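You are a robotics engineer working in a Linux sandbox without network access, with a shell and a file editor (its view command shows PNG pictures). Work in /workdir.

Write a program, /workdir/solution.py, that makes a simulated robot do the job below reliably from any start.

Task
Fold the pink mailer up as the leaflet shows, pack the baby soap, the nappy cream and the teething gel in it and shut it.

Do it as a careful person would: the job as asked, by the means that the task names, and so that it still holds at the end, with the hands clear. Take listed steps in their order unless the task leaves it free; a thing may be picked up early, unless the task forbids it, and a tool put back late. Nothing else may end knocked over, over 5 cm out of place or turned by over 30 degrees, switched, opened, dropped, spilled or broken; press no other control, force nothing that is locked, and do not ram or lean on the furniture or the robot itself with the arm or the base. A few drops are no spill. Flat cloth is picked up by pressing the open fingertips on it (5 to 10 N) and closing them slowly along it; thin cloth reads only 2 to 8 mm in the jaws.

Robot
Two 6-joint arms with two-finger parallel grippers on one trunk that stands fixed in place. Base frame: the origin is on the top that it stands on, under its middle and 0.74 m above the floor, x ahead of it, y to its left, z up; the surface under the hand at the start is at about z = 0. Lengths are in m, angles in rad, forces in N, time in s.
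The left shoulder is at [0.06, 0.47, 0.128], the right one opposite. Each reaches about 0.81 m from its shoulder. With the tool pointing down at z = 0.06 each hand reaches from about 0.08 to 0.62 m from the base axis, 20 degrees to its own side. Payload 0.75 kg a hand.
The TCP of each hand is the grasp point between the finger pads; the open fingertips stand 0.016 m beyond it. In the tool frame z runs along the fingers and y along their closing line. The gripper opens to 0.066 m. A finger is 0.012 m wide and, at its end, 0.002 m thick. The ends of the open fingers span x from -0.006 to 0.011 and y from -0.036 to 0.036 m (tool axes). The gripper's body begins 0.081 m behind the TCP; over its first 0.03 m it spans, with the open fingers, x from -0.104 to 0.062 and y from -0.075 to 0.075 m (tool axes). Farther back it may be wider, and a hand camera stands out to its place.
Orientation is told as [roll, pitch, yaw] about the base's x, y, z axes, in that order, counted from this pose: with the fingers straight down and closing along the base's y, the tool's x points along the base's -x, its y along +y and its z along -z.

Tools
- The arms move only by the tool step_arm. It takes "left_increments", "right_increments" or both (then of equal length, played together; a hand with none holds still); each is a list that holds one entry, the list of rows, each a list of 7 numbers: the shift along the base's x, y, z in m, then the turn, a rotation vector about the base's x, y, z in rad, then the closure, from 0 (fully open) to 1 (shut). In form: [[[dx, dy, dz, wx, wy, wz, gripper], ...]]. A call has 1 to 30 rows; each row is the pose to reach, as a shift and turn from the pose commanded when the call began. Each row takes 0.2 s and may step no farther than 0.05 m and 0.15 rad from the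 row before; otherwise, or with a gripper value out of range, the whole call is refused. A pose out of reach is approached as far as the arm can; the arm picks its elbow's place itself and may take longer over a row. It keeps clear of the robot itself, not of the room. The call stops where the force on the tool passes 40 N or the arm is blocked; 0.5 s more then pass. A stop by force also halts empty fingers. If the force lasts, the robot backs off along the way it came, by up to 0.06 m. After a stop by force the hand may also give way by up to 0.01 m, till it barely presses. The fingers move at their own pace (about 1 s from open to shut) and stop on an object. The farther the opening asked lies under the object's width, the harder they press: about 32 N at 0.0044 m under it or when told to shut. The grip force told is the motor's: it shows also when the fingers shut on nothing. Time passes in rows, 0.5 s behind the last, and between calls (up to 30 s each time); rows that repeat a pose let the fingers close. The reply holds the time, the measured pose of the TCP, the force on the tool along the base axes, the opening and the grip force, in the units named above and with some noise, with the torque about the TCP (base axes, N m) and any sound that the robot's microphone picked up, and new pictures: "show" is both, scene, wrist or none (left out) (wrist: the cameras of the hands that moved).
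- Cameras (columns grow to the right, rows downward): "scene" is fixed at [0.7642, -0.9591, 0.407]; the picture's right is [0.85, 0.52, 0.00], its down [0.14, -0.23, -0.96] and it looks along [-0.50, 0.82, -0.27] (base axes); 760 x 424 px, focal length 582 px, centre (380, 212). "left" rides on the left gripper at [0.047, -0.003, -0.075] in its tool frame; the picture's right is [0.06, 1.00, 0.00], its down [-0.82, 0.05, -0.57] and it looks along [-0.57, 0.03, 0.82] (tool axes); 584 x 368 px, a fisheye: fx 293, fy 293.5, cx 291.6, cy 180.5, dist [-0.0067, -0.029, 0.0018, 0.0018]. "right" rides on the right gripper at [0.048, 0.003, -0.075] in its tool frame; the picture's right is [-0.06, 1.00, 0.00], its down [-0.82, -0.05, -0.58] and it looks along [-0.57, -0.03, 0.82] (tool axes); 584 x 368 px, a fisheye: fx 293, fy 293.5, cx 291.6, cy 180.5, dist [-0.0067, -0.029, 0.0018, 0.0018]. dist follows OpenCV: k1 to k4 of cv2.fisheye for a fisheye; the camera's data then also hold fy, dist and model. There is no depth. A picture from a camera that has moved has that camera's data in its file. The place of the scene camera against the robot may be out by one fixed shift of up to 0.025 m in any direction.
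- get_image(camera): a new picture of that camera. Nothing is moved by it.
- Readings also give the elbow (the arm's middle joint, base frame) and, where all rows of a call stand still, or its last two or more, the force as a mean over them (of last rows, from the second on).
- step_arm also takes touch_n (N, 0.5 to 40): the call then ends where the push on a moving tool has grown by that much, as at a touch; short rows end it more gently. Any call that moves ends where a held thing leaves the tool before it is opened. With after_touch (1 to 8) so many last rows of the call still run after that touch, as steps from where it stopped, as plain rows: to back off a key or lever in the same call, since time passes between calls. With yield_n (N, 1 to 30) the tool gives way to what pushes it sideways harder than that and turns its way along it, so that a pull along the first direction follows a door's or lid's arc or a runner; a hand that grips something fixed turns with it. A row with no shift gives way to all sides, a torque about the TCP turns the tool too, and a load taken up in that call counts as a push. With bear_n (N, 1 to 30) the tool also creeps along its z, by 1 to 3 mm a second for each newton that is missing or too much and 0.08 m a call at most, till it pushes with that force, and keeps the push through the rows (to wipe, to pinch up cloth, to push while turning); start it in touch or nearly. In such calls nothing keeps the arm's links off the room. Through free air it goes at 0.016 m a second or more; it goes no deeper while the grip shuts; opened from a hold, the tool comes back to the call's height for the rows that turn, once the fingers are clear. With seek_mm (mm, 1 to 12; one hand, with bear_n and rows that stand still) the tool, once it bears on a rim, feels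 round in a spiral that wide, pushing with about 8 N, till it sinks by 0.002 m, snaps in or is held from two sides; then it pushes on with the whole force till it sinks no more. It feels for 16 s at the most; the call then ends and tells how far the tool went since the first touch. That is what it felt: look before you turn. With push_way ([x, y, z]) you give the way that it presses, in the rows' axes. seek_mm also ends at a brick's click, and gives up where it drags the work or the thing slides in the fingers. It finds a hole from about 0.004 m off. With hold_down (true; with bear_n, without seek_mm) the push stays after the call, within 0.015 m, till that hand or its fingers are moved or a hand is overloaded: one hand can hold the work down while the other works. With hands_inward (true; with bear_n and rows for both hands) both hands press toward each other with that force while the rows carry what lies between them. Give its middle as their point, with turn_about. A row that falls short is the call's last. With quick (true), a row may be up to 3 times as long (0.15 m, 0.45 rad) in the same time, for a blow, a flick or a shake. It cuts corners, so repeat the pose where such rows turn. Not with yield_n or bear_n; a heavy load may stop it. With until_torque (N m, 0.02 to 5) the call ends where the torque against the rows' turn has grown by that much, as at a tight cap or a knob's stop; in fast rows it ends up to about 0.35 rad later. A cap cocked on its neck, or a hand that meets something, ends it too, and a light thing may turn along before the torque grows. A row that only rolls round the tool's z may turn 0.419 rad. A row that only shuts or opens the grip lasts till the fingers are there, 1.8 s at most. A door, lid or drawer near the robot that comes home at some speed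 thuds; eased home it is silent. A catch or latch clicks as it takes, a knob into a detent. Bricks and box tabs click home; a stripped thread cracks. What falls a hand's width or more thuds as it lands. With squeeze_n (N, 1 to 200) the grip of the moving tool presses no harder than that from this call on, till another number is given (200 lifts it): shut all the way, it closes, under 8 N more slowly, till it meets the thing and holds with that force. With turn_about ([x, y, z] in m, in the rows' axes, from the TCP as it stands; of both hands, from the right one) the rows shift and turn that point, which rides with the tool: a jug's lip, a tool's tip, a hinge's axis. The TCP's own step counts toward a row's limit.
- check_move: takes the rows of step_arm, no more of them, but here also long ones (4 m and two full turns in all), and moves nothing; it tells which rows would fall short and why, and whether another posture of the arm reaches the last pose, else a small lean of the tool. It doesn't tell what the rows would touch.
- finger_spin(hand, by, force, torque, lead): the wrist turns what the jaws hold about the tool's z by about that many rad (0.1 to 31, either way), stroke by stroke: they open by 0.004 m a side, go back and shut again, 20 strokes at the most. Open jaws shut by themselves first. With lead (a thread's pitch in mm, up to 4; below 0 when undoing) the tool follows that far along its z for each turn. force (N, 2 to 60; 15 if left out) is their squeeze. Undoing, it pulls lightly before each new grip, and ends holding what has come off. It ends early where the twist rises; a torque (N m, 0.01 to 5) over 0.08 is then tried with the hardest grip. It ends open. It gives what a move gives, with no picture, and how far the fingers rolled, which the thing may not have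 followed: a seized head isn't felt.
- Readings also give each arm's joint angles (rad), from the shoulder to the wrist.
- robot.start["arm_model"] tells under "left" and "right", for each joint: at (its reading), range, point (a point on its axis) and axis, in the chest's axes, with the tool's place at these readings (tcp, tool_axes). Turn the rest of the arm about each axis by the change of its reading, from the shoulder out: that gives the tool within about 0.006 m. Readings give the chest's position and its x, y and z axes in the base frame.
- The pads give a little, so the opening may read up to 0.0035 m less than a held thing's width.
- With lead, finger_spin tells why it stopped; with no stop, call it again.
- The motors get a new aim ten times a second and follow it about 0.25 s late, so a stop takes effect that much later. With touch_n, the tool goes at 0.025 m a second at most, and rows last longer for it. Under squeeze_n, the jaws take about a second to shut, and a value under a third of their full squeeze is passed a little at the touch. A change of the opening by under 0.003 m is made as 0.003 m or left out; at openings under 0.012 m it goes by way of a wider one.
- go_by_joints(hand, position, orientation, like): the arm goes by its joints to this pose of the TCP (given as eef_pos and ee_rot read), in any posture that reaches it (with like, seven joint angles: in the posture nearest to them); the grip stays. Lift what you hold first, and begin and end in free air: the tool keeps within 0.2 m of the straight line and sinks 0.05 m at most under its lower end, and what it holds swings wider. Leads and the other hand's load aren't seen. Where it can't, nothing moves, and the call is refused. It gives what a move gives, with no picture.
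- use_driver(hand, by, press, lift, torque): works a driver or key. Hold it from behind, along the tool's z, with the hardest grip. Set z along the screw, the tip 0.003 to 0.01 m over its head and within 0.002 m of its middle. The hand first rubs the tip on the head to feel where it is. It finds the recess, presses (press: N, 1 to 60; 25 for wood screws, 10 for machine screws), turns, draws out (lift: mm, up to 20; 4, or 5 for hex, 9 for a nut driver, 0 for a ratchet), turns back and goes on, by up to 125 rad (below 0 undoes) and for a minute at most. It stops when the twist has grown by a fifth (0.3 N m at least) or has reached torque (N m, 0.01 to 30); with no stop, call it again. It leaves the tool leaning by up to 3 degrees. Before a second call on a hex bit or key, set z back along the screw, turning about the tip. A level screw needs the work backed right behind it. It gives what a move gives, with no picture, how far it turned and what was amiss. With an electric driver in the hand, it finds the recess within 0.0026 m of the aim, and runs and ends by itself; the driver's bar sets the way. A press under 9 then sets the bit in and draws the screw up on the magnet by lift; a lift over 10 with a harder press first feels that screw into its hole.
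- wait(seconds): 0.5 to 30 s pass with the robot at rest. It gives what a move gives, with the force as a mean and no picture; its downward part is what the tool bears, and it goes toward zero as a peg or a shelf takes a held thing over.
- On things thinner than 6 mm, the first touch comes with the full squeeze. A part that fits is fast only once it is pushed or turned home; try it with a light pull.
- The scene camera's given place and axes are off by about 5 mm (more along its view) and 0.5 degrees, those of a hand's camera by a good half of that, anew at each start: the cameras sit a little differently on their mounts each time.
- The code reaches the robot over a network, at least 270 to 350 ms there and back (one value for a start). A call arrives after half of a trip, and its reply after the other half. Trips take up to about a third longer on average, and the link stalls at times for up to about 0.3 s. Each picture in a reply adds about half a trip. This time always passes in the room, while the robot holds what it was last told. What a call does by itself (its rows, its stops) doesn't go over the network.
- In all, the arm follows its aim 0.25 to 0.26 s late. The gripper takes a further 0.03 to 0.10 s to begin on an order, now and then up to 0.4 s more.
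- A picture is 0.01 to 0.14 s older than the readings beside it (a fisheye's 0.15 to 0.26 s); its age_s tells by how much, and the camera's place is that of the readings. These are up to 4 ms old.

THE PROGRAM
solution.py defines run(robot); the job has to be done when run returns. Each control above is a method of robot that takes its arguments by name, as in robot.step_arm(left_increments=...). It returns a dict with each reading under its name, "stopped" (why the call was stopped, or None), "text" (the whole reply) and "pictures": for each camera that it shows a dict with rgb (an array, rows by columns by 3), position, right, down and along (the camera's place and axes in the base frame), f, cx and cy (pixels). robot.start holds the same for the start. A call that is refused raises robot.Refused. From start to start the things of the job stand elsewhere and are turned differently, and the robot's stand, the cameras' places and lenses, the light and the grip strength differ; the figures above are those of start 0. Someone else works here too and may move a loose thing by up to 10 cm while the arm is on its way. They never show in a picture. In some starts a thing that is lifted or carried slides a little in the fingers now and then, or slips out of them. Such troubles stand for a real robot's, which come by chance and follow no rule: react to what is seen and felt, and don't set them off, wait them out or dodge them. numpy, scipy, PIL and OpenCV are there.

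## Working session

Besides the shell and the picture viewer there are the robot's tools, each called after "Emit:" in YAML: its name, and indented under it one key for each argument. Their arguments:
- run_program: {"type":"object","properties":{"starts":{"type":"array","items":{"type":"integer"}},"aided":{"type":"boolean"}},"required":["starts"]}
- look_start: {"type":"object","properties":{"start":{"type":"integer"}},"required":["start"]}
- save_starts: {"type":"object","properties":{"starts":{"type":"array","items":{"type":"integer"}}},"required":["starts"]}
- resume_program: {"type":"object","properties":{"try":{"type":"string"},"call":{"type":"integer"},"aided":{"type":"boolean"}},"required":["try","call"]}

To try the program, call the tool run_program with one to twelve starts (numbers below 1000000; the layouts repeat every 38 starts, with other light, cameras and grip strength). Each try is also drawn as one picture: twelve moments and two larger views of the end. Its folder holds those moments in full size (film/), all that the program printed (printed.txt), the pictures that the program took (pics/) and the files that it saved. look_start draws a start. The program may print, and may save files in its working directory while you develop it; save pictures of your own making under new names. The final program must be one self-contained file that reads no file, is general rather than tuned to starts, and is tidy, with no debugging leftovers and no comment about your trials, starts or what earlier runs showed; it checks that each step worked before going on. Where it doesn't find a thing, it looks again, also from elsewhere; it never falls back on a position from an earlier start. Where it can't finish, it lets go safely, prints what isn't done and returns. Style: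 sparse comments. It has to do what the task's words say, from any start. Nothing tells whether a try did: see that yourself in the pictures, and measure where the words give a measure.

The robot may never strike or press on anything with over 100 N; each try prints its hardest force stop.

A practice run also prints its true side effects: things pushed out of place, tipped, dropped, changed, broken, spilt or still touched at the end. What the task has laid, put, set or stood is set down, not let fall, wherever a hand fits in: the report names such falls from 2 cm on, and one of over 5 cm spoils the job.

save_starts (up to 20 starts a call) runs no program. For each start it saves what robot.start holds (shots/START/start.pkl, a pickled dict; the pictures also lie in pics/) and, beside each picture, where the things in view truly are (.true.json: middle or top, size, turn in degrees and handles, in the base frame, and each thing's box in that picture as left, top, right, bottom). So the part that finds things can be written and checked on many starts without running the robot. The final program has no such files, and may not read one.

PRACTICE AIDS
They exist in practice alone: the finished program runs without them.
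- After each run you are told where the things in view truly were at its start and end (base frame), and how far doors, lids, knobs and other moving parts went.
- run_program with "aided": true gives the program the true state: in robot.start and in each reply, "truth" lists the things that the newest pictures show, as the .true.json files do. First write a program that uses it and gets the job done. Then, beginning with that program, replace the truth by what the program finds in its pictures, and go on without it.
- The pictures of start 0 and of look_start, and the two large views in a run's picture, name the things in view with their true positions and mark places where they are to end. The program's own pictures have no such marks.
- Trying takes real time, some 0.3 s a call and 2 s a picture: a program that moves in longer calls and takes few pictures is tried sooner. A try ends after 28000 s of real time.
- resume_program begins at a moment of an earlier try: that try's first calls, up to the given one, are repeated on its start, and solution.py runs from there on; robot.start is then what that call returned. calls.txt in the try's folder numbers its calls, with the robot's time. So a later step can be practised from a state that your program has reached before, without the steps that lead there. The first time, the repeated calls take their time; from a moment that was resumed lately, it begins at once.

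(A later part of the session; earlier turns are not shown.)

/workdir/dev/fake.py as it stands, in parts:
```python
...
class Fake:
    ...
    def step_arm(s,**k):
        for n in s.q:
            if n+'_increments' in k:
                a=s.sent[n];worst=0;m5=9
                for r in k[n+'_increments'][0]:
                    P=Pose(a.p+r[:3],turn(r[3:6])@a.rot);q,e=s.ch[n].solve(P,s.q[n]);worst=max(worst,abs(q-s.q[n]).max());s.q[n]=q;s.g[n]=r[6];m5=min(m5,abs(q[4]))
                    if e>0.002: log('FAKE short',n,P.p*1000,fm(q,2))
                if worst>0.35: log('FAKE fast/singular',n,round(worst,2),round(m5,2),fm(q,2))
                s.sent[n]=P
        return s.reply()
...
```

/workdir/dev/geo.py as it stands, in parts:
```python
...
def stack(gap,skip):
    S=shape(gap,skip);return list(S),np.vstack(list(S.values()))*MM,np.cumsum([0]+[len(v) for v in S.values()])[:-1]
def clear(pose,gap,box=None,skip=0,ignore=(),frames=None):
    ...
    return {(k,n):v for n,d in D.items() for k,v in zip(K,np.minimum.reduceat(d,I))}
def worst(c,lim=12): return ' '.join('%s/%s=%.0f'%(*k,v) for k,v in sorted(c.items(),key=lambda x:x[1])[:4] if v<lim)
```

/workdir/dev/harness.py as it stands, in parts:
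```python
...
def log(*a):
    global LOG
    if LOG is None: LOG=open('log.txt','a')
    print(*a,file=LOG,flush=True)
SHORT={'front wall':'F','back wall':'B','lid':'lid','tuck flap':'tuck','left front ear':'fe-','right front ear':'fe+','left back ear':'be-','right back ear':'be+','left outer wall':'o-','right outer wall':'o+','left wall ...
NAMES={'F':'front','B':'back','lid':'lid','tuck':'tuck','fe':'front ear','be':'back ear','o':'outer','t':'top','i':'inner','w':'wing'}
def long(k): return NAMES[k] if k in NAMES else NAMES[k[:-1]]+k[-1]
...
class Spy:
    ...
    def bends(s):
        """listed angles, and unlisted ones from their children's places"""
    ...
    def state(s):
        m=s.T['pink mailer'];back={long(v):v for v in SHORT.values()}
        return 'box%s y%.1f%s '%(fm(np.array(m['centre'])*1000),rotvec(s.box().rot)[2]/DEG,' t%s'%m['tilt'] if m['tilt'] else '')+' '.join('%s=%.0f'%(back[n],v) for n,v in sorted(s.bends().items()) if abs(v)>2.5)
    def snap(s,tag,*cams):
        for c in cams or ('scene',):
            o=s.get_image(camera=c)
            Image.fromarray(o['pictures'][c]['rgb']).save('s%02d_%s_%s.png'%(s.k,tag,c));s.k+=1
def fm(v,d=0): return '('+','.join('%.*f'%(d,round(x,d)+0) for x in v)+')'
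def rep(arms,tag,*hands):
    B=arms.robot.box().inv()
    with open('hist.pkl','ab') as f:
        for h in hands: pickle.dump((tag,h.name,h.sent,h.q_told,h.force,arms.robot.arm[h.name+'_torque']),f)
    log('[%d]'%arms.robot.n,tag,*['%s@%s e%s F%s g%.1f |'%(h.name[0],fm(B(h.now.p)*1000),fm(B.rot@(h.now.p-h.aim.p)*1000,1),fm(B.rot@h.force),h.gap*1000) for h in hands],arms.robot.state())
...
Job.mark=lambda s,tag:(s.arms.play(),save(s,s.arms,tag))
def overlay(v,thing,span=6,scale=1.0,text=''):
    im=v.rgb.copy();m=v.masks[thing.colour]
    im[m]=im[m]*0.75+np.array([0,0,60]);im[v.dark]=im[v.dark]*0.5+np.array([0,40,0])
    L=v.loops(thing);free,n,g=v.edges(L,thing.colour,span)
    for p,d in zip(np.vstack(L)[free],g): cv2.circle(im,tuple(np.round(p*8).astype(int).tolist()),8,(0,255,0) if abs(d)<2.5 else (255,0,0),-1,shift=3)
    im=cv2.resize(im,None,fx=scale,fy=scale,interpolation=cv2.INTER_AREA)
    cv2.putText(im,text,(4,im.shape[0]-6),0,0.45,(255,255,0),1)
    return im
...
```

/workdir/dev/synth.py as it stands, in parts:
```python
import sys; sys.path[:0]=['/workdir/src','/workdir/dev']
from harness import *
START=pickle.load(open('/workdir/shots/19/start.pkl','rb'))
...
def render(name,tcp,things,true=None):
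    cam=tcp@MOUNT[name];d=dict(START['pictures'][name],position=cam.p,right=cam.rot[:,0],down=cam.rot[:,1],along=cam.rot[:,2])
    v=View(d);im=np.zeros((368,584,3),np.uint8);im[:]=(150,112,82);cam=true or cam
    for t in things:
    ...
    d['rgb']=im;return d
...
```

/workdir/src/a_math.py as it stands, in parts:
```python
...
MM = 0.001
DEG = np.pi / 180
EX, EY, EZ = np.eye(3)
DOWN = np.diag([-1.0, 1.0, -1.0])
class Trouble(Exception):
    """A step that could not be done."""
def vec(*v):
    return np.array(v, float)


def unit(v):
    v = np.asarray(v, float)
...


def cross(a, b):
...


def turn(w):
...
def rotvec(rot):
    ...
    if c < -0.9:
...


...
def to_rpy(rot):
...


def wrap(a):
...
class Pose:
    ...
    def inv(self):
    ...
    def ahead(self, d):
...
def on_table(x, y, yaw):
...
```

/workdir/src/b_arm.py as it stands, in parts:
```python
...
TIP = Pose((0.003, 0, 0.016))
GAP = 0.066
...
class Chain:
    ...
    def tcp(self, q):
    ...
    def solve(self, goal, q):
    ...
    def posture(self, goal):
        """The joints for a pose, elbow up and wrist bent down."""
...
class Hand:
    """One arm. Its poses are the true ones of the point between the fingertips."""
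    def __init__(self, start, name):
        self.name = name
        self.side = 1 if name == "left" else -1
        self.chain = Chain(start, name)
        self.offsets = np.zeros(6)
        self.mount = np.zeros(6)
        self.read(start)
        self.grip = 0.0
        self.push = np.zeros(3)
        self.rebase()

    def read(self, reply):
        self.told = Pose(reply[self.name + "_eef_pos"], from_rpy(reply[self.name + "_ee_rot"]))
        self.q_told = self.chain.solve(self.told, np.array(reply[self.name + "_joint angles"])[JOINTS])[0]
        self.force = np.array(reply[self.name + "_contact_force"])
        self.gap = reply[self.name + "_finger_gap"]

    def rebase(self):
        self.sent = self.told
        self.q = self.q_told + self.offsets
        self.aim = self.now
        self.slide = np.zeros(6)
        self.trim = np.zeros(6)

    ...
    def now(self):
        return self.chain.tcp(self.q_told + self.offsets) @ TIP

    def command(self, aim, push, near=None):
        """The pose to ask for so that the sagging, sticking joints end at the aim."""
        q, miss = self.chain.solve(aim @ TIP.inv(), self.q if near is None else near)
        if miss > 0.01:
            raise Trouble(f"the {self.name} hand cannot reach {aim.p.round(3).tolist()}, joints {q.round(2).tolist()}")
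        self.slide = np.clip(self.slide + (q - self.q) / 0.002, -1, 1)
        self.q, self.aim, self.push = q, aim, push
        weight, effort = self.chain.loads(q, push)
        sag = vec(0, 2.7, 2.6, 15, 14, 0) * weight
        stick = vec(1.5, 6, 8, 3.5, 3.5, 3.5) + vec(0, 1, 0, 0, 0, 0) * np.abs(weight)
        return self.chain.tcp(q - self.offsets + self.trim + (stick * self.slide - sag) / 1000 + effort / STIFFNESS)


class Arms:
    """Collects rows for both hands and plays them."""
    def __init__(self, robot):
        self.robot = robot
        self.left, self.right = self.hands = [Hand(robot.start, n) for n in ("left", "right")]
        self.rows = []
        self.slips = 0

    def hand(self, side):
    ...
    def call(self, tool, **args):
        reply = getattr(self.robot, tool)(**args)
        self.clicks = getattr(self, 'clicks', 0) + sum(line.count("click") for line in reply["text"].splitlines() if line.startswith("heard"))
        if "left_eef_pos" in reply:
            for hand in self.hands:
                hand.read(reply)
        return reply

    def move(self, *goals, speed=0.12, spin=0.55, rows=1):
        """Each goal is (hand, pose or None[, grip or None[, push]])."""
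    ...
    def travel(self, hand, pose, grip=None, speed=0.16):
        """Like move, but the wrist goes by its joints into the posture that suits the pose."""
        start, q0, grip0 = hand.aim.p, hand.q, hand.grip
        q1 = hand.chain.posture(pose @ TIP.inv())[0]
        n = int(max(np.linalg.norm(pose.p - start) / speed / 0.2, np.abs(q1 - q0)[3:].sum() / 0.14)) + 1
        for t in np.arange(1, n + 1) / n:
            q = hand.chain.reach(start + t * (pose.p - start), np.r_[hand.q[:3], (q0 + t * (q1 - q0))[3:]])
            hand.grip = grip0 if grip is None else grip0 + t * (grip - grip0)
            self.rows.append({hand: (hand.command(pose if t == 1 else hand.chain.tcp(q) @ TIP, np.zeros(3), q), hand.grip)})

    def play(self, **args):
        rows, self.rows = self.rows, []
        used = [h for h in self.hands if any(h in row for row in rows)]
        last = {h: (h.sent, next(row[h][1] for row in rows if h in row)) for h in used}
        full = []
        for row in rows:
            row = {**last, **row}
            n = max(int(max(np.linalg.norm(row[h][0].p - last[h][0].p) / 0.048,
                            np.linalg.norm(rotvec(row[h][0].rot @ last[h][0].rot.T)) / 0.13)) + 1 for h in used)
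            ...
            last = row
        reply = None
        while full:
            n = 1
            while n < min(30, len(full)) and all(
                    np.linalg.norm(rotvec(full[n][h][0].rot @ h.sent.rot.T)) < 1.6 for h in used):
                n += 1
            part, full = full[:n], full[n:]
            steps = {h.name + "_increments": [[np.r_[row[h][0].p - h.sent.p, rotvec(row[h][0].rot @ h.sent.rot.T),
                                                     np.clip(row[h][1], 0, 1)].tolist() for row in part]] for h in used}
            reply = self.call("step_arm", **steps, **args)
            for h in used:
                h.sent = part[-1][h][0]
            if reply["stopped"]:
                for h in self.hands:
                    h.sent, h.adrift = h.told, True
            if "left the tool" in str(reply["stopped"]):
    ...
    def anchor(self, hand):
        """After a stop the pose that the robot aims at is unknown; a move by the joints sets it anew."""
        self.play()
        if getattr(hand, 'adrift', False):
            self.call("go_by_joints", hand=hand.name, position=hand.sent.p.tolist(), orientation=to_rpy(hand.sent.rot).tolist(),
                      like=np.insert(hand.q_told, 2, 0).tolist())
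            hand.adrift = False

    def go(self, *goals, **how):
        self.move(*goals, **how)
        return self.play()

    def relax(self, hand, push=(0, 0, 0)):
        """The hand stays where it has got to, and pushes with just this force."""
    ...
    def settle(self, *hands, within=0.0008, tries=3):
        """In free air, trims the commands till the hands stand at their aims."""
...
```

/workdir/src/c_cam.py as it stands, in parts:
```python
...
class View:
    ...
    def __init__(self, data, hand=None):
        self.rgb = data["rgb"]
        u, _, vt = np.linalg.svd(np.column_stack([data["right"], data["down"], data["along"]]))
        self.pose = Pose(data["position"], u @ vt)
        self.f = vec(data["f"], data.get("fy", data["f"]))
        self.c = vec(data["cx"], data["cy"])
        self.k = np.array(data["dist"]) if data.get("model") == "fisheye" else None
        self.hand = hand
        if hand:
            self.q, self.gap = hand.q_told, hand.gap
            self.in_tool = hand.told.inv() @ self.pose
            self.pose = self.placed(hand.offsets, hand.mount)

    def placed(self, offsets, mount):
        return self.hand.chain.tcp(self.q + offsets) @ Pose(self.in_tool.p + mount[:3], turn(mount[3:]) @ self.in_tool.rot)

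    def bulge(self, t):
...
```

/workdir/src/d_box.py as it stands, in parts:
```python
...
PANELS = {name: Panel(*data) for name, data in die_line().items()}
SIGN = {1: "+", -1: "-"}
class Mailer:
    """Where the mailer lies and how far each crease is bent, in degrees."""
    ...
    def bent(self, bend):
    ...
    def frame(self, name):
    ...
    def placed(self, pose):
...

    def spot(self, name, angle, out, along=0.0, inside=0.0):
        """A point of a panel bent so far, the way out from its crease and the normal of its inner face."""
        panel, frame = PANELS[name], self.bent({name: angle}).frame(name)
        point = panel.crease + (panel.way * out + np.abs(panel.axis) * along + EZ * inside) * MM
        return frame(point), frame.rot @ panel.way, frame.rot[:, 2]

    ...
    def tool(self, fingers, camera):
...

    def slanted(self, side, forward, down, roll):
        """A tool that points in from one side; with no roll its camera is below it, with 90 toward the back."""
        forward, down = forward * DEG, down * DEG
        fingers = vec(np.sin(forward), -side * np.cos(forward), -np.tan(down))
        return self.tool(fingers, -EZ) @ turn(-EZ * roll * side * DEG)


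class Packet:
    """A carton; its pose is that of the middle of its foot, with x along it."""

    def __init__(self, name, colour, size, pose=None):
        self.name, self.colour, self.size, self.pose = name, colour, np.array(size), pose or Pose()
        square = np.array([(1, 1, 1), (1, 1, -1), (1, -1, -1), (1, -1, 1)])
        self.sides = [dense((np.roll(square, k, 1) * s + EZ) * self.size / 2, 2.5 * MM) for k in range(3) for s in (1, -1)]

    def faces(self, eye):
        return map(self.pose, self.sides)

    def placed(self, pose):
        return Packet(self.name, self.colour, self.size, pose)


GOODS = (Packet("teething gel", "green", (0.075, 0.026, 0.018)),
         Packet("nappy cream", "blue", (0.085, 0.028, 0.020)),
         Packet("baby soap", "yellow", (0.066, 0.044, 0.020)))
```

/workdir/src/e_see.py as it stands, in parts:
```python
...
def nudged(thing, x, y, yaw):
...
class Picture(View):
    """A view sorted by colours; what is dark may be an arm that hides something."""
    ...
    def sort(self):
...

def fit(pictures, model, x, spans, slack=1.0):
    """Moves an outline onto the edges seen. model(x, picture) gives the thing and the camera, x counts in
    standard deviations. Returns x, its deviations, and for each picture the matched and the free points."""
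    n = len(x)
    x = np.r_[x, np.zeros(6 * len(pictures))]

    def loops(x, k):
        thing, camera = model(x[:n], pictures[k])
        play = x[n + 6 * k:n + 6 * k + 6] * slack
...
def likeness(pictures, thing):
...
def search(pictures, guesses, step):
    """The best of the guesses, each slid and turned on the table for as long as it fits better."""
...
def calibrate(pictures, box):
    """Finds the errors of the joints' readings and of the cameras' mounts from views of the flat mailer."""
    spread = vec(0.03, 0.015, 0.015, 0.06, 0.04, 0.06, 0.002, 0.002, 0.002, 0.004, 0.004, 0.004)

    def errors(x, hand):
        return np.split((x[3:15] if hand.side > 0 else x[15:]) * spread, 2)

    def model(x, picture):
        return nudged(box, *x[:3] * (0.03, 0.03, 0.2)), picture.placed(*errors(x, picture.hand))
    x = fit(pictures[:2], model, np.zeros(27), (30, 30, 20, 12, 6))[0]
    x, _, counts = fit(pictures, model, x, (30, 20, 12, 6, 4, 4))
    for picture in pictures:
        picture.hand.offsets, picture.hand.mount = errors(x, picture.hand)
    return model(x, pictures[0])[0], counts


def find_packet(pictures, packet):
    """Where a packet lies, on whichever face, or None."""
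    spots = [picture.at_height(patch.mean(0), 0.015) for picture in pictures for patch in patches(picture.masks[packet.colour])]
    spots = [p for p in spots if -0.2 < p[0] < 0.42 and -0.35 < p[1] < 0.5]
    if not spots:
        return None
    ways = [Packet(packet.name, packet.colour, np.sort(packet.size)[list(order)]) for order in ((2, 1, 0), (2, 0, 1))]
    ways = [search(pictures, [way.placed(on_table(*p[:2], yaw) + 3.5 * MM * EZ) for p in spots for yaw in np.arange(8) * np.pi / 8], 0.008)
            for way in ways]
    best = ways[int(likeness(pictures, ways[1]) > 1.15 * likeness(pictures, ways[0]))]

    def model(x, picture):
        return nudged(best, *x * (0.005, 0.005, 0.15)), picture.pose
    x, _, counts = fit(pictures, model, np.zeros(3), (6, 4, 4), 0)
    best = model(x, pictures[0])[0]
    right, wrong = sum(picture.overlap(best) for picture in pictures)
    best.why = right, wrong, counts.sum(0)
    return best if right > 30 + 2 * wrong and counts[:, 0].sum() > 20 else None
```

```bash
cd /workdir && mkdir -p old && cp -r src old/src1 && python3 - <<'E'
s=open('src/b_arm.py').read()
s=s.replace('''        self.offsets = np.zeros(6)
        self.mount = np.zeros(6)
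''','''        self.offsets, self.base, self.mount = np.zeros(6), np.zeros(3), np.zeros(6)
        self.balance = None
''')
s=s.replace('''        self.push = np.zeros(3)
        self.rebase()
''','''        self.adrift = True
        self.rebase()
''')
s=s.replace('''        self.aim = self.now
        self.slide''','''        self.aim, self.push = self.now, np.zeros(3)
        self.slide''')
s=s.replace("self.chain.tcp(self.q_told + self.offsets) @ TIP","self.chain.tcp(self.q_told + self.offsets) @ TIP + self.base")
s=s.replace("self.chain.solve(aim @ TIP.inv(), self.q","self.chain.solve(aim @ TIP.inv() + -self.base, self.q")
s=s.replace("pose if t == 1 else hand.chain.tcp(q) @ TIP,","pose if t == 1 else hand.chain.tcp(q) @ TIP + hand.base,")
s=s.replace("hand.chain.reach(start + t * (pose.p - start), ","hand.chain.reach(start + t * (pose.p - start) - hand.base, ")
s=s.replace("q1 = hand.chain.posture(pose @ TIP.inv())[0]","q1 = hand.chain.posture(pose @ TIP.inv() + -hand.base)[0]")
s=s.replace("        self.slips = 0\n","        self.clicks = 0\n")
s=s.replace("self.clicks = getattr(self, 'clicks', 0) + sum","self.clicks += sum")
a=s.index("    def play(");b=s.index("    def go(")
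s=s[:a]+'''    def play(self, carrying=False):
        rows, self.rows = self.rows, []
        used = [h for h in self.hands if any(h in row for row in rows)]
        last = {h: (h.sent, next((row[h][1] for row in rows if h in row), h.grip)) for h in self.hands}
        full = []
        for row in rows:
            row = {**last, **row}
            n = max(int(max(np.linalg.norm(row[h][0].p - last[h][0].p) / 0.048,
                            np.linalg.norm(rotvec(row[h][0].rot @ last[h][0].rot.T)) / 0.13)) + 1 for h in used)
            full += [{h: (last[h][0].toward(row[h][0], k / n), row[h][1]) for h in self.hands} for k in range(1, n + 1)]
            last = row
        while full:
            n = 1
            while n < min(30, len(full)) and all(
                    np.linalg.norm(rotvec(full[n][h][0].rot @ h.sent.rot.T)) < 1.6 for h in used):
                n += 1
            part, full = full[:n], full[n:]
            stop = self.call("step_arm", **{
                h.name + "_increments": [[np.r_[row[h][0].p - h.sent.p, rotvec(row[h][0].rot @ h.sent.rot.T),
                                                np.clip(row[h][1], 0, 1)].tolist() for row in part]] for h in used})["stopped"]
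            for h in self.hands:
                h.sent = h.told if stop else part[-1][h][0]
                h.adrift = h.adrift or bool(stop)
            row = re.search(r"row (\\d+)", str(stop))
            if row and "left the tool" in stop and not carrying:
                self.rows = part[min(int(row.group(1)), n) - 1:] + full
                return self.play()
            if stop:
                for h in used:
                    h.rebase()
                raise Trouble(f"a move was stopped ({stop})")

    def anchor(self, hand):
        """After a stop the pose that the robot aims at is unknown; a move by the joints sets it anew."""
        self.play()
        if hand.adrift:
            self.call("go_by_joints", hand=hand.name, position=hand.sent.p.tolist(), orientation=to_rpy(hand.sent.rot).tolist(),
                      like=np.insert(hand.q_told, 2, 0).tolist())
            hand.adrift = False

'''+s[b:]
s=s.replace("        return self.play()\n\n    def relax","        self.play()\n\n    def relax")
open('src/b_arm.py','w').write(s)
s=open('src/c_cam.py').read()
s=s.replace("self.placed(hand.offsets, hand.mount)","self.placed(hand.offsets, hand.base, hand.mount)").replace("def placed(self, offsets, mount)","def placed(self, offsets, base, mount)").replace("@ self.in_tool.rot)\n","@ self.in_tool.rot) + base\n")
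open('src/c_cam.py','w').write(s)
s=open('src/e_see.py').read()
s=s.replace("spread = vec(0.03, 0.015, 0.015, 0.06, 0.04, 0.06, 0.002, 0.002, 0.002, 0.004, 0.004, 0.004)","spread = vec(25, 12, 12, 50, 35, 50, 4, 4, 2, 2, 2, 2, 4, 4, 4) / 1000")
s=s.replace("np.split((x[3:15] if hand.side > 0 else x[15:]) * spread, 2)","np.split((x[3:18] if hand.side > 0 else x[18:]) * spread, (6, 9))").replace("np.zeros(27)","np.zeros(33)")
s=s.replace("picture.hand.offsets, picture.hand.mount =","picture.hand.offsets, picture.hand.base, picture.hand.mount =")
s=s.replace("Finds the errors of the joints' readings and of the cameras' mounts from views of the flat mailer.","Finds the errors of the joints' readings, the arms' bases and the cameras' mounts from views of the flat mailer.")
s=s.replace('''

def find_packet(''','''

def track(pictures, box, loose):
    """Fits the mailer to the pictures, as the first one's hand sees it. The loose creases may be at any angle.
    Returns it, the share of its outline that was found, and how far its place may be off."""
    for name in loose * 2:
        tried = [box] + [box.bent({name: a}) for a in np.arange(-40, 121, 8.0)]
        scores = np.array([likeness(pictures, guess) for guess in tried])
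        box = tried[np.argmax(scores - [3 * abs(guess.bend[name] - box.bend[name]) for guess in tried])]
    spread = np.array([10 if name in loose else box.play(name) for name in PANELS])

    def model(x, picture):
        moved = nudged(box, *x[:3] * (0.008, 0.008, 0.05) + x[3:6] * (0.0015, 0.0015, 0.006) * (picture is not pictures[0]))
        return moved.bent({name: box.bend[name] + d for name, d in zip(PANELS, x[6:] * spread)}), picture.pose
    x, deviations, counts = fit(pictures, model, np.zeros(6 + len(PANELS)), (24, 16, 10, 6, 4, 4))
    return model(x, pictures[0])[0], counts[:, 0].sum() / (counts[:, 1].sum() + 20), (deviations[:3] * (0.008, 0.008, 0.005)).max()


def find_packet(''')
open('src/e_see.py','w').write(s)
s=open('src/d_box.py').read()
s=s.replace('''    def spot(self, name''','''    def play(self, name):
        """By how many degrees a crease may have given."""
        if self.frame(name).rot[2, 2] > 0.995 and name != "lid":
            return 0.4
        return 0.8 if name.startswith(("outer", "top", "inner")) and self.bend["inner" + name[-1]] > 80 else 3.0

    def spot(self, name''')
open('src/d_box.py','w').write(s)
E
cat > src/f_job.py <<'E'
from e_see import *
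#--
def touching(point, normal, rot):
    """The hand's pose with the foremost corner of its shut fingertips, seen along the normal, at the point's level."""
    return Pose(point - normal * (5.5 * abs(rot[:, 0] @ normal) + 2 * abs(rot[:, 1] @ normal)) * MM, rot)


def steps(a, b, step=10):
    return np.linspace(a, b, int(np.ceil(abs(b - a) / step)) + 1)[1:]


def arc(radius, angle):
    return vec(98.3, 1.5) + radius * vec(np.cos(angle * DEG), np.sin(angle * DEG))


def need(fact, otherwise):
    if not fact:
        raise Trouble(otherwise)


class Skills:
    """What the hands can do to the card. Lengths on the mailer are in mm, its angles in degrees."""

    def __init__(self, robot):
        self.arms = Arms(robot)
        self.left, self.right = self.arms.hands
        self.box = None

    def picture(self, hand):
        self.arms.play()
        return Picture(self.arms.call("get_image", camera=hand.name)["pictures"][hand.name], hand)

    def look(self, hand, *loose):
        """Measures the mailer anew for a hand that is in free air."""
        arms, start = self.arms, hand.aim
        arms.anchor(hand)
        for farther in (0, 0.04, 0.08):
            if farther:
                arms.travel(hand, start.ahead(-farther / 2) + farther * EZ)
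            pictures = [self.picture(hand), self.picture(arms.hand(-hand.side))]
            box, share, doubt = track(pictures, self.box, loose)
            if share < 0.6:
                near = np.linspace(-0.1, 0.1, 7)
                guess = search(pictures, [nudged(self.box, x, y, a) for x in near for y in near for a in (-0.3, 0, 0.3)], 0.012)
                box, share, doubt = max((box, share, doubt), track(pictures, guess, loose), key=lambda found: found[1])
            if share > 0.5 and doubt < 2 * MM:
                break
        if farther:
            arms.travel(hand, start)
        need(share > 0.4, "the mailer was not seen")
        self.box.pose, self.box.bend = box.pose, box.bend
        return pictures[0]

    def land(self, hand, pose):
        """Lowers the hand on what lies at the pose's height, and leaves it just touching."""
        arms = self.arms
        arms.move((hand, pose + 7 * MM * EZ))
        arms.settle(hand)
        arms.go((hand, pose + 4 * MM * EZ))
        for z in np.arange(3.2, -14, -0.8) * MM:
            before = hand.now.p[2]
            arms.go((hand, pose + z * EZ))
            if hand.now.p[2] > before - 0.3 * MM and hand.force[2] > 4:
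                arms.relax(hand)
                return
        raise Trouble("nothing was felt under the hand")

    def press(self, hand, spot, fingers, camera, grip, force=14):
        pose = touching(self.box.at(*spot), -EZ, self.box.tool(fingers, camera))
        pose += abs(pose.rot[2, 1]) * (1 - grip) * GAP / 2 * EZ
        self.arms.travel(hand, pose.ahead(-0.09), grip)
        self.land(hand, pose)
        for share in (0.4, 1, 1):
            self.arms.relax(hand, -share * force * EZ)

    def withdraw(self, *hands, by=0.09):
        self.arms.move(*[(h, h.now + 5 * MM * EZ) for h in hands], rows=3)
        self.arms.move(*[(h, h.aim.ahead(-by)) for h in hands])
        for hand in hands:
            self.arms.anchor(hand)

    def slide(self, goal):
        arms, box = self.arms, self.box
        for hand in arms.hands:
            back = box.pose.rot.T
            self.press(hand, (0, 110 * hand.side, 3), back @ (0.1, -0.4 * hand.side, -1), back @ EY * hand.side, 1, 6)
        holds = {h: (box.pose.inv()(h.aim.p), h.aim.rot) for h in arms.hands}
        far = max(np.linalg.norm(goal(p) - box.pose(p)) for p, _ in holds.values())
        for t in steps(0, 1, 0.01 / (far + 0.01)):
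            poses = {h: Pose(box.pose.toward(goal, t)(p), rot) for h, (p, rot) in holds.items()}
            arms.move(*[(h, pose, None, 3.5 * unit(pose.p - h.aim.p + 1e-9) - 6 * EZ) for h, pose in poses.items()])
        arms.play()
        box.pose = goal
        self.withdraw(*arms.hands)

    def pry(self, hand, name, length, along, lean=35, force=11):
        """Lifts a flat panel by its edge, with one finger pushing against that edge."""
        arms, box = self.arms, self.box
        edge, out, _ = box.spot(name, 0, length, along)
        rot = tool(-out * np.sin(lean * DEG) - EZ * np.cos(lean * DEG), box.way(-1, 0, 0))
        other = rot[:, 1] * np.sign(rot[2, 1]) * 0.3 * GAP
        start = Pose(edge * (1, 1, 0) + (3 * out + 1.5 * EZ) * MM + other, rot)
        arms.travel(hand, start + 0.04 * EZ, 0.4)
        self.land(hand, start)
        for push, down in ((6, 3), (9, 3), (force, 2)):
            for _ in range(8):
                before = hand.now.p
                arms.relax(hand, -push * out - down * EZ)
                if (before - hand.now.p) @ out < 0.2 * MM:
                    break
        felt, hinge, reach = hand.now, box.spot(name, 0, 0, along)[0], length
        for a in (0.7, 1.5, 3, 5, *steps(5, 85, 4)):
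            point, out, _ = box.spot(name, a, reach, along)
            arms.move((hand, felt + (point - edge), None, -force * out))
            if force:
                arms.play()
                reach = min(length, (hand.now.p - felt.p + edge - hinge) @ out / MM)
                force *= reach > length - 9
        arms.move((hand, None, None, hand.push), rows=8)
        arms.go((hand, hand.aim + out * 0.03), rows=3)
        box.bend[name] = 50

    def pinch(self, hand, name, out, along, slant, camera, back, grip):
        """Grips a panel with the fingers in its plane; returns the hand's pose in the panel's frame."""
        arms, box = self.arms, self.box
        point, way, normal = box.spot(name, box.bend[name], out, along)
        crease = box.frame(name).rot @ np.abs(PANELS[name].axis)
        fingers = -way * np.cos(slant * DEG) + crease * np.sin(slant * DEG)
        side = cross(normal, fingers)
        pose = Pose(point, tool(fingers, side * np.sign(side @ box.way(*camera))))
        arms.travel(hand, pose.ahead(-back), grip)
        arms.move((hand, pose), speed=0.08)
        arms.settle(hand)
        arms.go((hand, None, 1), rows=5)
        if not 0.9 * MM < hand.gap < 8 * MM:
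            arms.move((hand, None, grip), rows=4)
            arms.go((hand, pose.ahead(-back)))
            raise Trouble(f"the fingers missed the {name} panel")
        return box.frame(name).inv() @ pose

    def carry(self, hand, name, hold, bend):
        start = dict(self.box.bend)
        for t in steps(0, 1, 6 / max(abs(bend[k] - start[k]) for k in bend)):
            self.box.bend.update({k: start[k] + t * (bend[k] - start[k]) for k in bend})
            self.arms.move((hand, self.box.frame(name) @ hold))

    def crease(self, hand, name, along, rot, start, gap=0.0, top=153):
        """Bends a raised wall far over, so that it springs back to upright."""
        arms, box = self.arms, self.box

        def behind(angle, force):
            point, _, normal = box.spot(name, angle, 52, along, -1.5)
            jaws = rot(angle)[:, 1]
            pose = Pose(point + jaws * np.sign(jaws @ normal) * gap / 2, rot(angle)) if gap else touching(point, normal, rot(angle))
            return hand, pose, 1 - gap / GAP, force * normal
        for a in steps(start, 135):
            box.bend[name] = max(a, box.bend[name])
            arms.move(behind(a, 3 * (a > 85)), speed=0.08)
        arms.play()
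        _, far, _, normal = behind(top, 1)
        for force in [6, 9, 14, 19] + [24] * 14:
            arms.relax(hand, force * normal)
            if (hand.now.p - far.p) @ normal > 0:
                break
        arms.relax(hand, hand.push * 0.4)
        for a in steps(150, 70):
            box.bend[name] = max(a, 88)
            arms.move(behind(a, 0), speed=0.06)

    def flap(self, name):
        """Turns an ear or a wing in with one finger, squeezes it flat against its wall and leaves that wall upright."""
        arms, box = self.arms, self.box
        end, side = np.sign(PANELS[name].crease[:2])
        hand, hinge = arms.hand(side), abs(PANELS[name].crease[1]) / MM
        heights, slopes = ((18, 41), (35, 21)) if "ear" in name else ((108, 112), (22, 22))

        def at(inside, y, stage=1.0, gap=43):
            point = box.at(end * (56.5 - inside + gap / 2), side * (hinge + y), np.interp(stage, (0, 1), heights))
            return hand, Pose(point, box.slanted(side, np.interp(stage, (0, 1), slopes))), 1 - gap * MM / GAP
        first = min(box.bend[name], 0) - 30
        arms.travel(hand, at(46 * np.sin(first * DEG), 72, 0)[1] + 0.04 * EZ, at(0, 0)[2])
        for a in (first, *steps(first, 45)):
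            box.bend[name] = max(a + 10, -20)
            arms.move(at(44 * np.sin(a * DEG), 44 * np.cos(a * DEG), 0), speed=0.06)
        box.bend[name] = 92
        arms.move(at(30, 5, 0.5), speed=0.06)
        arms.go(at(30, -22), speed=0.06)
        arms.go(at(2, -22, gap=0), rows=8)
        squeezed = hand.gap / MM
        arms.move(at(36, -22, gap=36), rows=8)
        arms.move(at(36, 10, gap=36), speed=0.04)
        arms.go(at(36, 65))
        need(3.2 < squeezed < 8, f"the {name} did not fold")

    def get_under(self, hand, name, length, along, rot, gap=0.064, force=8):
        """Works the lower fingertip under a flat panel; lifting the edge by friction first leaves a slit for it."""
        arms, box = self.arms, self.box
        edge, out, _ = box.spot(name, 0, length, along)
        other = rot[:, 1] * np.sign(rot[2, 1]) * gap / 2
        start = Pose(edge * (1, 1, 0) + (4 * out + 1.5 * EZ) * MM + other, rot)

        def depth():
            return (edge + other - hand.now.p) @ out / MM
        arms.travel(hand, start + 0.04 * EZ, 1 - gap / GAP)
        for _ in range(5):
            self.land(hand, start)
            for push, down in ((5, 3), (5, 3), (6, 3), (force, 2)):
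                arms.relax(hand, -push * out - down * EZ)
                if depth() > 6:
                    arms.relax(hand)
                    return
            felt = hand.now
            for a in (0.7, 1.5, 3, 5, 9, 13):
                point, way, _ = box.spot(name, a, length, along)
                arms.go((hand, felt + (point - edge), None, -force * way))
                if depth() > 7:
                    break
            arms.move((hand, start + (0.012 * out + 0.012 * EZ)), rows=3)
        raise Trouble(f"no finger got under the {name} panel")

    def astride(self, side, y, z, lean=0.0, gap=0.0):
        """The goal for a hand over a side wall, told by the place of its outer fingertip."""
        s, c = np.sin(lean * DEG), np.cos(lean * DEG)
        pose = Pose(self.box.at(0, side * (y - c * gap / 2), z + s * gap / 2), self.box.tool((-0.17, -side * s, -c), (-1, 0, 0)))
        return self.arms.hand(side), pose, 1 - gap * MM / GAP

    def let_go(self, side):
        self.arms.move((self.arms.hand(side), None, 0.5), rows=4)
        self.arms.move(self.astride(side, 112, 76, 12, 33))
        self.arms.anchor(self.arms.hand(side))

    def seat(self, side):
        arms, hand = self.arms, self.arms.hand(side)
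        arms.move(self.astride(side, 93, 78, 15), rows=4)
        self.land(hand, self.astride(side, 93, 65, 15)[1])
        for force in (8, 15, 22, 24):
            arms.relax(hand, -force * EZ)
        arms.move(self.astride(side, 93, 78, 15), rows=3)
        arms.go((hand, hand.aim + self.box.way(0.02, 0.09 * side, 0.04)))

    def shift(self, hand, goal):
        hold, start = self.box.pose.inv() @ hand.aim, self.box.pose
        for t in steps(0, 1, 0.1):
            self.box.pose = start.toward(goal, t)
            self.arms.move((hand, self.box.pose @ hold))
        self.arms.play()
        self.arms.relax(hand, -8 * EZ)

    def corner(self, lid, tuck, off=0.0):
        """The goal with one fingertip on the outside of the lid and one on the outside of the tuck flap."""
        box = self.box.bent({"lid": lid})
        (a, _, down), (b, _, back) = box.spot("lid", lid, 86, -40, -4), box.spot("tuck", tuck, 34, -40, -4)
        push = np.interp(lid, (0, 15), (0, 1.3)) * down + np.interp(tuck, (50 if lid < 67.5 else 100, 108), (0, 3.6)) * back
        jaws, along = unit(b - a), box.way(0, 1, 0)
        inward, slant = cross(along, jaws), np.interp(lid, (20, 50), (64, 48))
        fingers = inward * np.cos(slant * DEG) + along * np.sin(slant * DEG)
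        return self.right, Pose((a + b) / 2 - off * inward, tool(fingers, -along)), 1 - np.linalg.norm(b - a) / GAP, push
E
cat > src/g_main.py <<'E'
from f_job import *
#--
# Where the mailer is put for the stages of the work, so that the wrists reach.
FOR_WALLS = on_table(0.303, -0.09, 12 * DEG)
FOR_LEFT_SIDE = on_table(0.26, -0.09, -14 * DEG)
FOR_LID = on_table(0.28, -0.02, 0)

# fingertips, fingers' way, camera's side; mirrored for the right hand
SURVEY = (((0.22, 0.13, 0.21), (-0.4, -0.3, -1), (-1, 0, 0)),
          ((0.20, 0.07, 0.09), (0, -0.6, -1), (0, -1, 0)),
          ((0.24, 0.17, 0.08), (-0.1, -1, -0.7), (-1, 0, 0.4)),
          ((0.16, -0.02, 0.09), (-0.2, -0.6, -1), (-1, 0.5, 0)),
          ((0.15, 0.15, 0.10), (0.1, -0.1, -1), (-1, 1, 0)),
          ((0.29, 0.00, 0.10), (0.1, -0.5, -1), (1, 0.6, 0)),
          ((0.32, 0.15, 0.10), (-0.3, -0.1, -1), (0.3, 1, 0)))
SLOTS = {"teething gel": -53, "nappy cream": 53, "baby soap": 0}


class Job(Skills):
    def stages(self):
        return (("find the mailer", self.survey),
                ("lay the mailer ready", self.lay_ready),
                ("raise the front wall", self.front_wall),
                ("lift a wing of the lid", self.lift_wing),
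                ("raise the back wall", self.back_wall),
                ("turn in the right ears", lambda: self.ears(-1)),
                ("turn in the left ears", lambda: self.ears(1)),
                ("lock the right wall", self.right_wall),
                ("lock the left wall", self.left_wall),
                ("fold the wings", self.wings),
                ("fold the tuck flap", self.tuck),
                ("pack the goods", self.pack),
                ("shut the lid", self.shut))

    def again(self, step, *args, tries=3):
        for left in reversed(range(tries)):
            try:
                return step(*args)
            except Trouble:
                self.arms.play()
                if not left:
                    raise

    def park(self, hand):
        self.arms.travel(hand, Pose((0.3, 0.3 * hand.side, 0.22), DOWN), 0)
        self.arms.play()

    def survey(self):
        for _ in range(3):
            pictures = []
            for hand in self.arms.hands:
                self.arms.anchor(hand)
                self.park(hand)
            for hand in self.arms.hands:
                for point, fingers, camera in np.array(SURVEY) * (1, hand.side, 1):
                    self.arms.travel(hand, Pose(point - 0.035 * EY, tool(fingers, camera)))
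                    pictures.append(self.picture(hand))
                self.park(hand)
            pictures.insert(1, pictures.pop(len(SURVEY)))
            guesses = [Mailer(on_table(x, y, yaw)) for x in (0.12, 0.18, 0.24, 0.3) for y in np.linspace(-0.21, 0.15, 7)
                       for yaw in np.linspace(-1.2, 1.2, 7)]
            self.box, counts = calibrate(pictures, search(pictures[:2], guesses, 0.02))
            if np.sort(counts[:, 0] / (counts[:, 1] + 10))[1] > 0.5:
                return
            for hand in self.arms.hands:
                hand.offsets, hand.base, hand.mount = np.zeros(6), np.zeros(3), np.zeros(6)
        raise Trouble("the flat mailer was not seen")

    def lay_ready(self):
        for _ in range(6):
            ends = vec(0.1, 0.1, 0), vec(0.1, -0.1, 0)
            if np.abs(FOR_WALLS(ends) - self.box.pose(ends)).max() < 5 * MM:
                return
            self.slide(FOR_WALLS)
            self.look(self.right)
        raise Trouble("the mailer did not slide")

    def beside(self, hand, x, *loose):
        """Looks at the mailer from above one of its sides."""
        side = hand.side
        self.arms.travel(hand, Pose(self.box.at(x, 185 * side, 115), self.box.tool((0, -0.55 * side, -0.9), (-1, 0, 0))), 0)
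        self.look(hand, *loose)

    def front_wall(self):
        self.press(self.left, (-150, 20, 3), (0, -0.5, -1), EY, 0.3)
        self.again(self.raise_front)

    def raise_front(self):
        arms, hand, box = self.arms, self.right, self.box
        upright = box.tool((-0.35, 0, -1), (0, -1, 0))
        arms.travel(hand, Pose(box.at(105, -170, 90), box.tool((-0.5, 0.86, -0.45), (-1, -1, 0))), 0)
        self.look(hand, "front")
        if box.bend["front"] < 60:
            box.bend["front"] = max(box.bend["front"], 15)
            hold = self.pinch(hand, "front", 48, -60, 60, -EY, 0.05, 0)
            self.carry(hand, "front", hold, {"front": 90})
            arms.move((hand, hand.aim + box.way(-0.02, 0, 0), 0.3), rows=6)
        else:
            arms.travel(hand, Pose(box.at(72, -55, 100), upright), 0.3)
            arms.move((hand, Pose(box.at(66, -55, 52), upright)))
        self.crease(hand, "front", -55, lambda a: upright, 70, 0.045)
        arms.move((hand, hand.aim + 0.06 * EZ))
        self.beside(hand, -40, "front", "front ear+", "front ear-")
        need(box.bend["front"] > 82, "the front wall does not stand")

    def lift_wing(self):
        for _ in range(6):
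            self.beside(self.right, -175, "wing-")
            if self.box.bend["wing-"] > 30:
                return
            self.pry(self.right, "wing-", 51.4, 8)
        raise Trouble("the wing did not come up")

    def back_wall(self):
        self.withdraw(self.left)
        self.press(self.left, (-5, 190, 3), (0, -0.5, -1), EY, 0)
        self.again(self.raise_back)
        self.again(self.crease_back)

    def raise_back(self):
        arms, hand, box = self.arms, self.right, self.box
        self.beside(hand, -175, "wing-")
        box.bend["wing-"] = 55
        hold = self.pinch(hand, "wing-", 34, -3, 5, -EX, 0.035, 0.15)
        self.carry(hand, "wing-", hold, {"back": 25})
        self.carry(hand, "wing-", hold, {"back": 90, "wing-": 0})
        self.carry(hand, "wing-", hold, {"back": 135, "wing-": -30})
        arms.go((hand, None), rows=10)
        self.carry(hand, "wing-", hold, {"back": 76, "wing-": 0})
        arms.move((hand, None, 0.1), rows=5)
        arms.move((hand, hand.aim.ahead(-0.06)))
        arms.move((hand, Pose(box.at(-110, -215, 110), box.tool((0.3, 0.3, -1), (-1, -0.3, 0)))))
        self.beside(hand, -140, "back", "back ear+", "back ear-", "wing-")
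        need(box.bend["back"] > 50, "the back wall did not come up")

    def crease_back(self):
        arms, hand, box = self.arms, self.right, self.box

        def rot(a):
            lean = np.interp(a, [65, 90, 135], [68, 56, 18]) * DEG
            return box.tool((np.sin(lean), 0, -np.cos(lean)), (0, -1, 0))
        corner = Pose(box.at(-160, -160, 80), box.tool((0.3, 0.3, -1), (-1, -0.3, 0)))
        arms.move((hand, corner, 1))
        arms.move((hand, Pose(box.at(-140, -50, 55), rot(0))))
        self.crease(hand, "back", -40, rot, 50)
        arms.move((hand, Pose(box.at(-120, -60, 55), rot(100))))
        arms.move((hand, corner))
        self.beside(hand, -140, "back", "back ear+", "back ear-")
        need(box.bend["back"] > 82, "the back wall does not stand")

    def ears(self, side):
        hand = self.arms.hand(side)
        if side > 0:
            self.press(self.right, (-10, -190, 3), (0, 0.4, -1), -EY, 0)
            self.withdraw(hand)
        self.arms.move((hand, hand.aim + self.box.way(0, 0.02 * side, 0)))
        for name in ("back ear", "front ear"):
            self.again(self.fold_flap, hand, name + SIGN[side])

    def fold_flap(self, hand, name):
        box = self.box
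        self.arms.travel(hand, Pose(box.at(0, 200 * hand.side, 100), box.slanted(hand.side, 60 if "ear" in name else 45)), 0)
        self.look(hand, name)
        self.flap(name)

    def lift_side(self, side):
        arms, hand, box = self.arms, self.arms.hand(side), self.box
        outer, top, inner = (name + SIGN[side] for name in ("outer", "top", "inner"))
        box.bend.update({outer: 0, top: 0, inner: 0})
        self.get_under(hand, top, 66, 2, box.tool((0, -side * 0.82, -0.57), (-1, 0, 0)))
        for y, z in [(205, 8), (185, 16)] + [arc(74, a) for a in steps(12, 88, 8)]:
            arms.move(self.astride(side, y, z, 58, 64))
        arms.play()
        for y, z in [arc(80, a) for a in steps(88, 40)] + [(235, 60)]:
            arms.move(self.astride(side, y, z, 58, 64))
        arms.move(self.astride(side, 235, 25, 58, 50))
        box.bend[outer] = 41

    def roll(self, side):
        arms, hand = self.arms, self.arms.hand(side)
        for a in steps(35, 88):
            arms.move(self.astride(side, *arc(95, a) + (26.5, -42.4), 58, 50))
        for place in ((101, 52, 58, 50), (100, 52, 45, 49), (100, 52, 32, 48), (100, 51, 20, 46), (100, 48, 5, 44),
                      (101, 37, 0, 38), (102, 25, 0, 38), (102, 12, 0, 38)):
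            arms.move(self.astride(side, *place), rows=3)
        arms.play()
        self.box.bend.update({name + SIGN[side]: 90 for name in ("outer", "top", "inner")})
        arms.move(self.astride(side, 95, 12, 7), rows=4)
        arms.move((hand, None), rows=3)
        arms.go(self.astride(side, 95, 12), rows=3)
        need(6 * MM < hand.gap < 11.5 * MM, "the inner wall did not go in")

    def side_wall(self, side):
        hand, box = self.arms.hand(side), self.box
        self.arms.travel(hand, Pose(box.at(-35, 235 * side, 90), box.tool((0, -0.6 * side, -0.8), (-1, 0, 0))), 0)
        self.look(hand)
        self.lift_side(side)
        self.roll(side)

    def right_wall(self):
        arms, box = self.arms, self.box
        self.withdraw(self.right)
        arms.move((self.left, self.left.aim + 0.08 * EZ))
        self.press(self.left, (8, 42, 3), (-0.15, -0.36, -1), -EX, 1)
        self.side_wall(-1)
        self.withdraw(self.left)
        arms.move((self.left, self.left.aim + box.way(0.03, 0.15, 0.03)))
        arms.move((self.right, None, 0.75), rows=3)
        arms.move(self.astride(-1, 103.3, 35, 0, 16.5), speed=0.06)
        arms.settle(self.right)
        arms.go((self.right, None, 1), rows=4)

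    def left_wall(self):
        self.shift(self.right, FOR_LEFT_SIDE)
        self.side_wall(1)
        self.let_go(1)
        self.seat(1)

    def steady(self):
        self.look(self.left)
        self.press(self.left, (20, 95, 63.5), (0, -0.7, -1), EY, 1, 12)

    def stand_by(self):
        self.arms.travel(self.left, FOR_LID @ Pose((0.04, 0.18, 0.13), tool((0, -0.5, -1), EY)), 0)

    def wings(self):
        self.again(self.fold_flap, self.left, "wing+")
        self.arms.move((self.left, self.left.aim + self.box.way(0.05, 0.04, 0.02)))
        self.stand_by()
        self.shift(self.right, FOR_LID)
        self.steady()
        self.let_go(-1)
        self.seat(-1)
        self.again(self.fold_flap, self.right, "wing-")

    def face_lid(self, *loose):
        self.arms.travel(self.right, Pose(self.box.at(-20, -165, 150), self.box.slanted(-1, 50)), 0)
        self.look(self.right, *loose)

    def tuck(self):
        self.again(self.fold_tuck)

    def fold_tuck(self):
        arms, hand = self.arms, self.right
        self.face_lid("tuck")
        hold = self.pinch(hand, "tuck", 28, -68, 100, EZ, 0.05, 0.3)
        self.carry(hand, "tuck", hold, {"tuck": 102, "lid": -4})
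        arms.play()
        self.carry(hand, "tuck", hold, {"tuck": 46, "lid": -6})
        arms.move((hand, None, 0.6), rows=3)
        arms.move((hand, hand.aim.ahead(-0.06)))
        self.face_lid("tuck")
        need(self.box.bend["tuck"] > 25, "the tuck flap did not fold")

    def contents(self):
        box = self.box
        self.arms.travel(self.left, Pose(box.at(38, 0, 115), box.tool((-0.5, 0, -1), -EX)), 0)
        picture = self.look(self.left)
        found = [find_packet([picture], packet) for packet in GOODS]
        return [p for p in found if p and (np.abs(box.pose.inv()(p.pose.p)[:2]) < (0.05, 0.085)).all()]

    def porch(self, y):
        return Pose(self.box.at(70, y, 105), self.box.tool((-0.2, 0, -1), -EX))

    def seek(self, packet):
        """Looks for a packet over the table on the left, from one place after another."""
        hand, pictures = self.left, []
        for x, y, lean in ((0.16, 0.27, -0.45), (0.08, 0.27, -0.1), (0.25, 0.2, -0.3), (0.1, 0.17, -0.3), (0.25, 0.35, -0.3)):
            self.arms.travel(hand, Pose((x, y, 0), tool((lean, 0.35, -1), EY)).ahead(-0.19), 0)
            pictures.append(self.picture(hand))
            found = find_packet(pictures[-2:], packet) or find_packet(pictures[-1:], packet)
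            if found:
                return found
        raise Trouble(f"the {packet.name} was not seen")

    def grasp(self, packet):
        """The hand's pose for a packet, and that pose in the packet's frame."""
        hold = Pose((0.005, 0, max(0.007, packet.size[2] - 0.02)), tool((-0.2, 0, -1), -EX))
        toward = self.left.chain.points[0] - packet.pose.p
        return packet.pose @ on_table(0, 0, np.pi * (packet.pose.rot[:, 0] @ toward > 0)) @ hold, hold

    def pick(self, packet):
        arms, hand = self.arms, self.left
        packet = self.seek(packet)
        for _ in range(4):
            pose, _ = self.grasp(packet)
            arms.travel(hand, pose + (0.06 * EZ + 0.025 * pose.rot[:, 0]), 0)
            before, packet = packet, find_packet([self.picture(hand)], packet) or self.seek(packet)
            if np.linalg.norm(packet.pose.p - before.pose.p) < 8 * MM:
                break
        pose, hold = self.grasp(packet)
        arms.move((hand, pose + 0.025 * EZ, max(0, 1 - (packet.size[1] + 0.018) / GAP)), rows=3)
        arms.settle(hand, within=0.0015)
        arms.go((hand, pose + 0.008 * EZ), speed=0.04)
        if hand.force[2] < 15:
            arms.go((hand, pose), speed=0.04)
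            arms.go((hand, None, 1), rows=4)
        if abs(hand.gap - packet.size[1] + 1.5 * MM) > 5 * MM:
            arms.move((hand, None, 0), rows=4)
            arms.go((hand, pose + 0.08 * EZ))
            raise Trouble(f"the {packet.name} was not gripped")
        arms.move((hand, pose + 0.04 * EZ), speed=0.06)
        return packet, hold

    def put(self, packet, hold, y):
        arms, hand, box = self.arms, self.left, self.box
        lean = np.clip(y / 53, -1, 1) * 0.2

        def over(x, z):
            return box.pose @ Pose(vec(x - 3, y, z + 3) * MM + abs(lean) * packet.size[1] / 2 * EZ, turn(EX * lean)) @ hold
        arms.travel(hand, self.porch(230) + -0.05 * EZ)
        arms.move((hand, self.porch(150) + -0.02 * EZ))
        arms.move((hand, over(60, 75)))
        arms.play(carrying=True)
        self.look(hand)
        need(hand.gap > packet.size[1] - 7 * MM, f"the {packet.name} slipped")
        for x, z in ((28, 73), (4, 64), (0, 45)):
            arms.move((hand, over(x, z)), speed=0.06)
        arms.play(carrying=True)
        self.land(hand, over(0, 0))
        arms.go((hand, None, 1 - (packet.size[1] + 0.008) / GAP), rows=4)
        for x, z in ((0, 45), (4, 64), (28, 85)):
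            arms.move((hand, over(x, z)), speed=0.08)

    def pack(self):
        arms, hand = self.arms, self.left
        self.withdraw(hand)
        arms.travel(self.right, Pose(self.box.at(20, -230, 130), self.box.slanted(-1, 65)), 0)
        arms.travel(hand, self.porch(170))
        for _ in range(9):
            arms.travel(hand, self.porch(0))
            inside = [packet.name for packet in self.contents()]
            missing = [packet for packet in GOODS if packet.name not in inside]
            if not missing:
                return
            arms.travel(hand, self.porch(0))
            arms.travel(hand, self.porch(230) + 0.05 * EZ)
            self.put(*self.again(self.pick, missing[0]), SLOTS[missing[0].name])
        raise Trouble("the goods did not get into the mailer")

    def shut(self):
        self.arms.travel(self.left, self.porch(0))
        self.arms.travel(self.left, self.porch(170))
        self.stand_by()
        self.steady()
        self.again(self.close_lid, tries=4)
        self.withdraw(self.left)
        for hand in self.arms.hands:
            self.park(hand)

    def close_lid(self):
        arms, hand, box = self.arms, self.right, self.box
        self.face_lid("lid", "tuck")
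        first = box.bend["lid"]
        _, pose, grip, _ = self.corner(first, 45, 0.035)
        arms.travel(hand, pose + box.way(0, -0.1, 0), grip)
        arms.move((hand, pose))
        for lid, tuck in ((first, 45), (10, 62), (20, 80), (30, 94), (40, 104), (50, 112), (58, 114), (63, 114), (67, 112),
                          (68, 95), (70, 75), (80, 62), (93, 55)):
            box.bend.update(lid=max(lid, first), tuck=tuck)
            arms.move(self.corner(max(lid, first), tuck), speed=0.06)
            if lid == 50:
                arms.settle(hand, within=0.002)
            if lid == 67:
                arms.play()
        arms.move((hand, None), rows=5)
        arms.move((hand, hand.aim + 0.02 * EZ), speed=0.02)
        arms.move((hand, hand.aim.ahead(-0.08)))
        box.bend.update(lid=90, tuck=90)
        self.face_lid("lid", "tuck")
        need(box.bend["lid"] + box.bend["back"] > 175, "the lid did not stay shut")
E
python3 - <<'E'
s=open('/workdir/src/d_box.py').read()
a=s.index('    def slanted(');b=s.index('\n\nclass Packet')
s=s[:a]+'''    def slanted(self, side, down):
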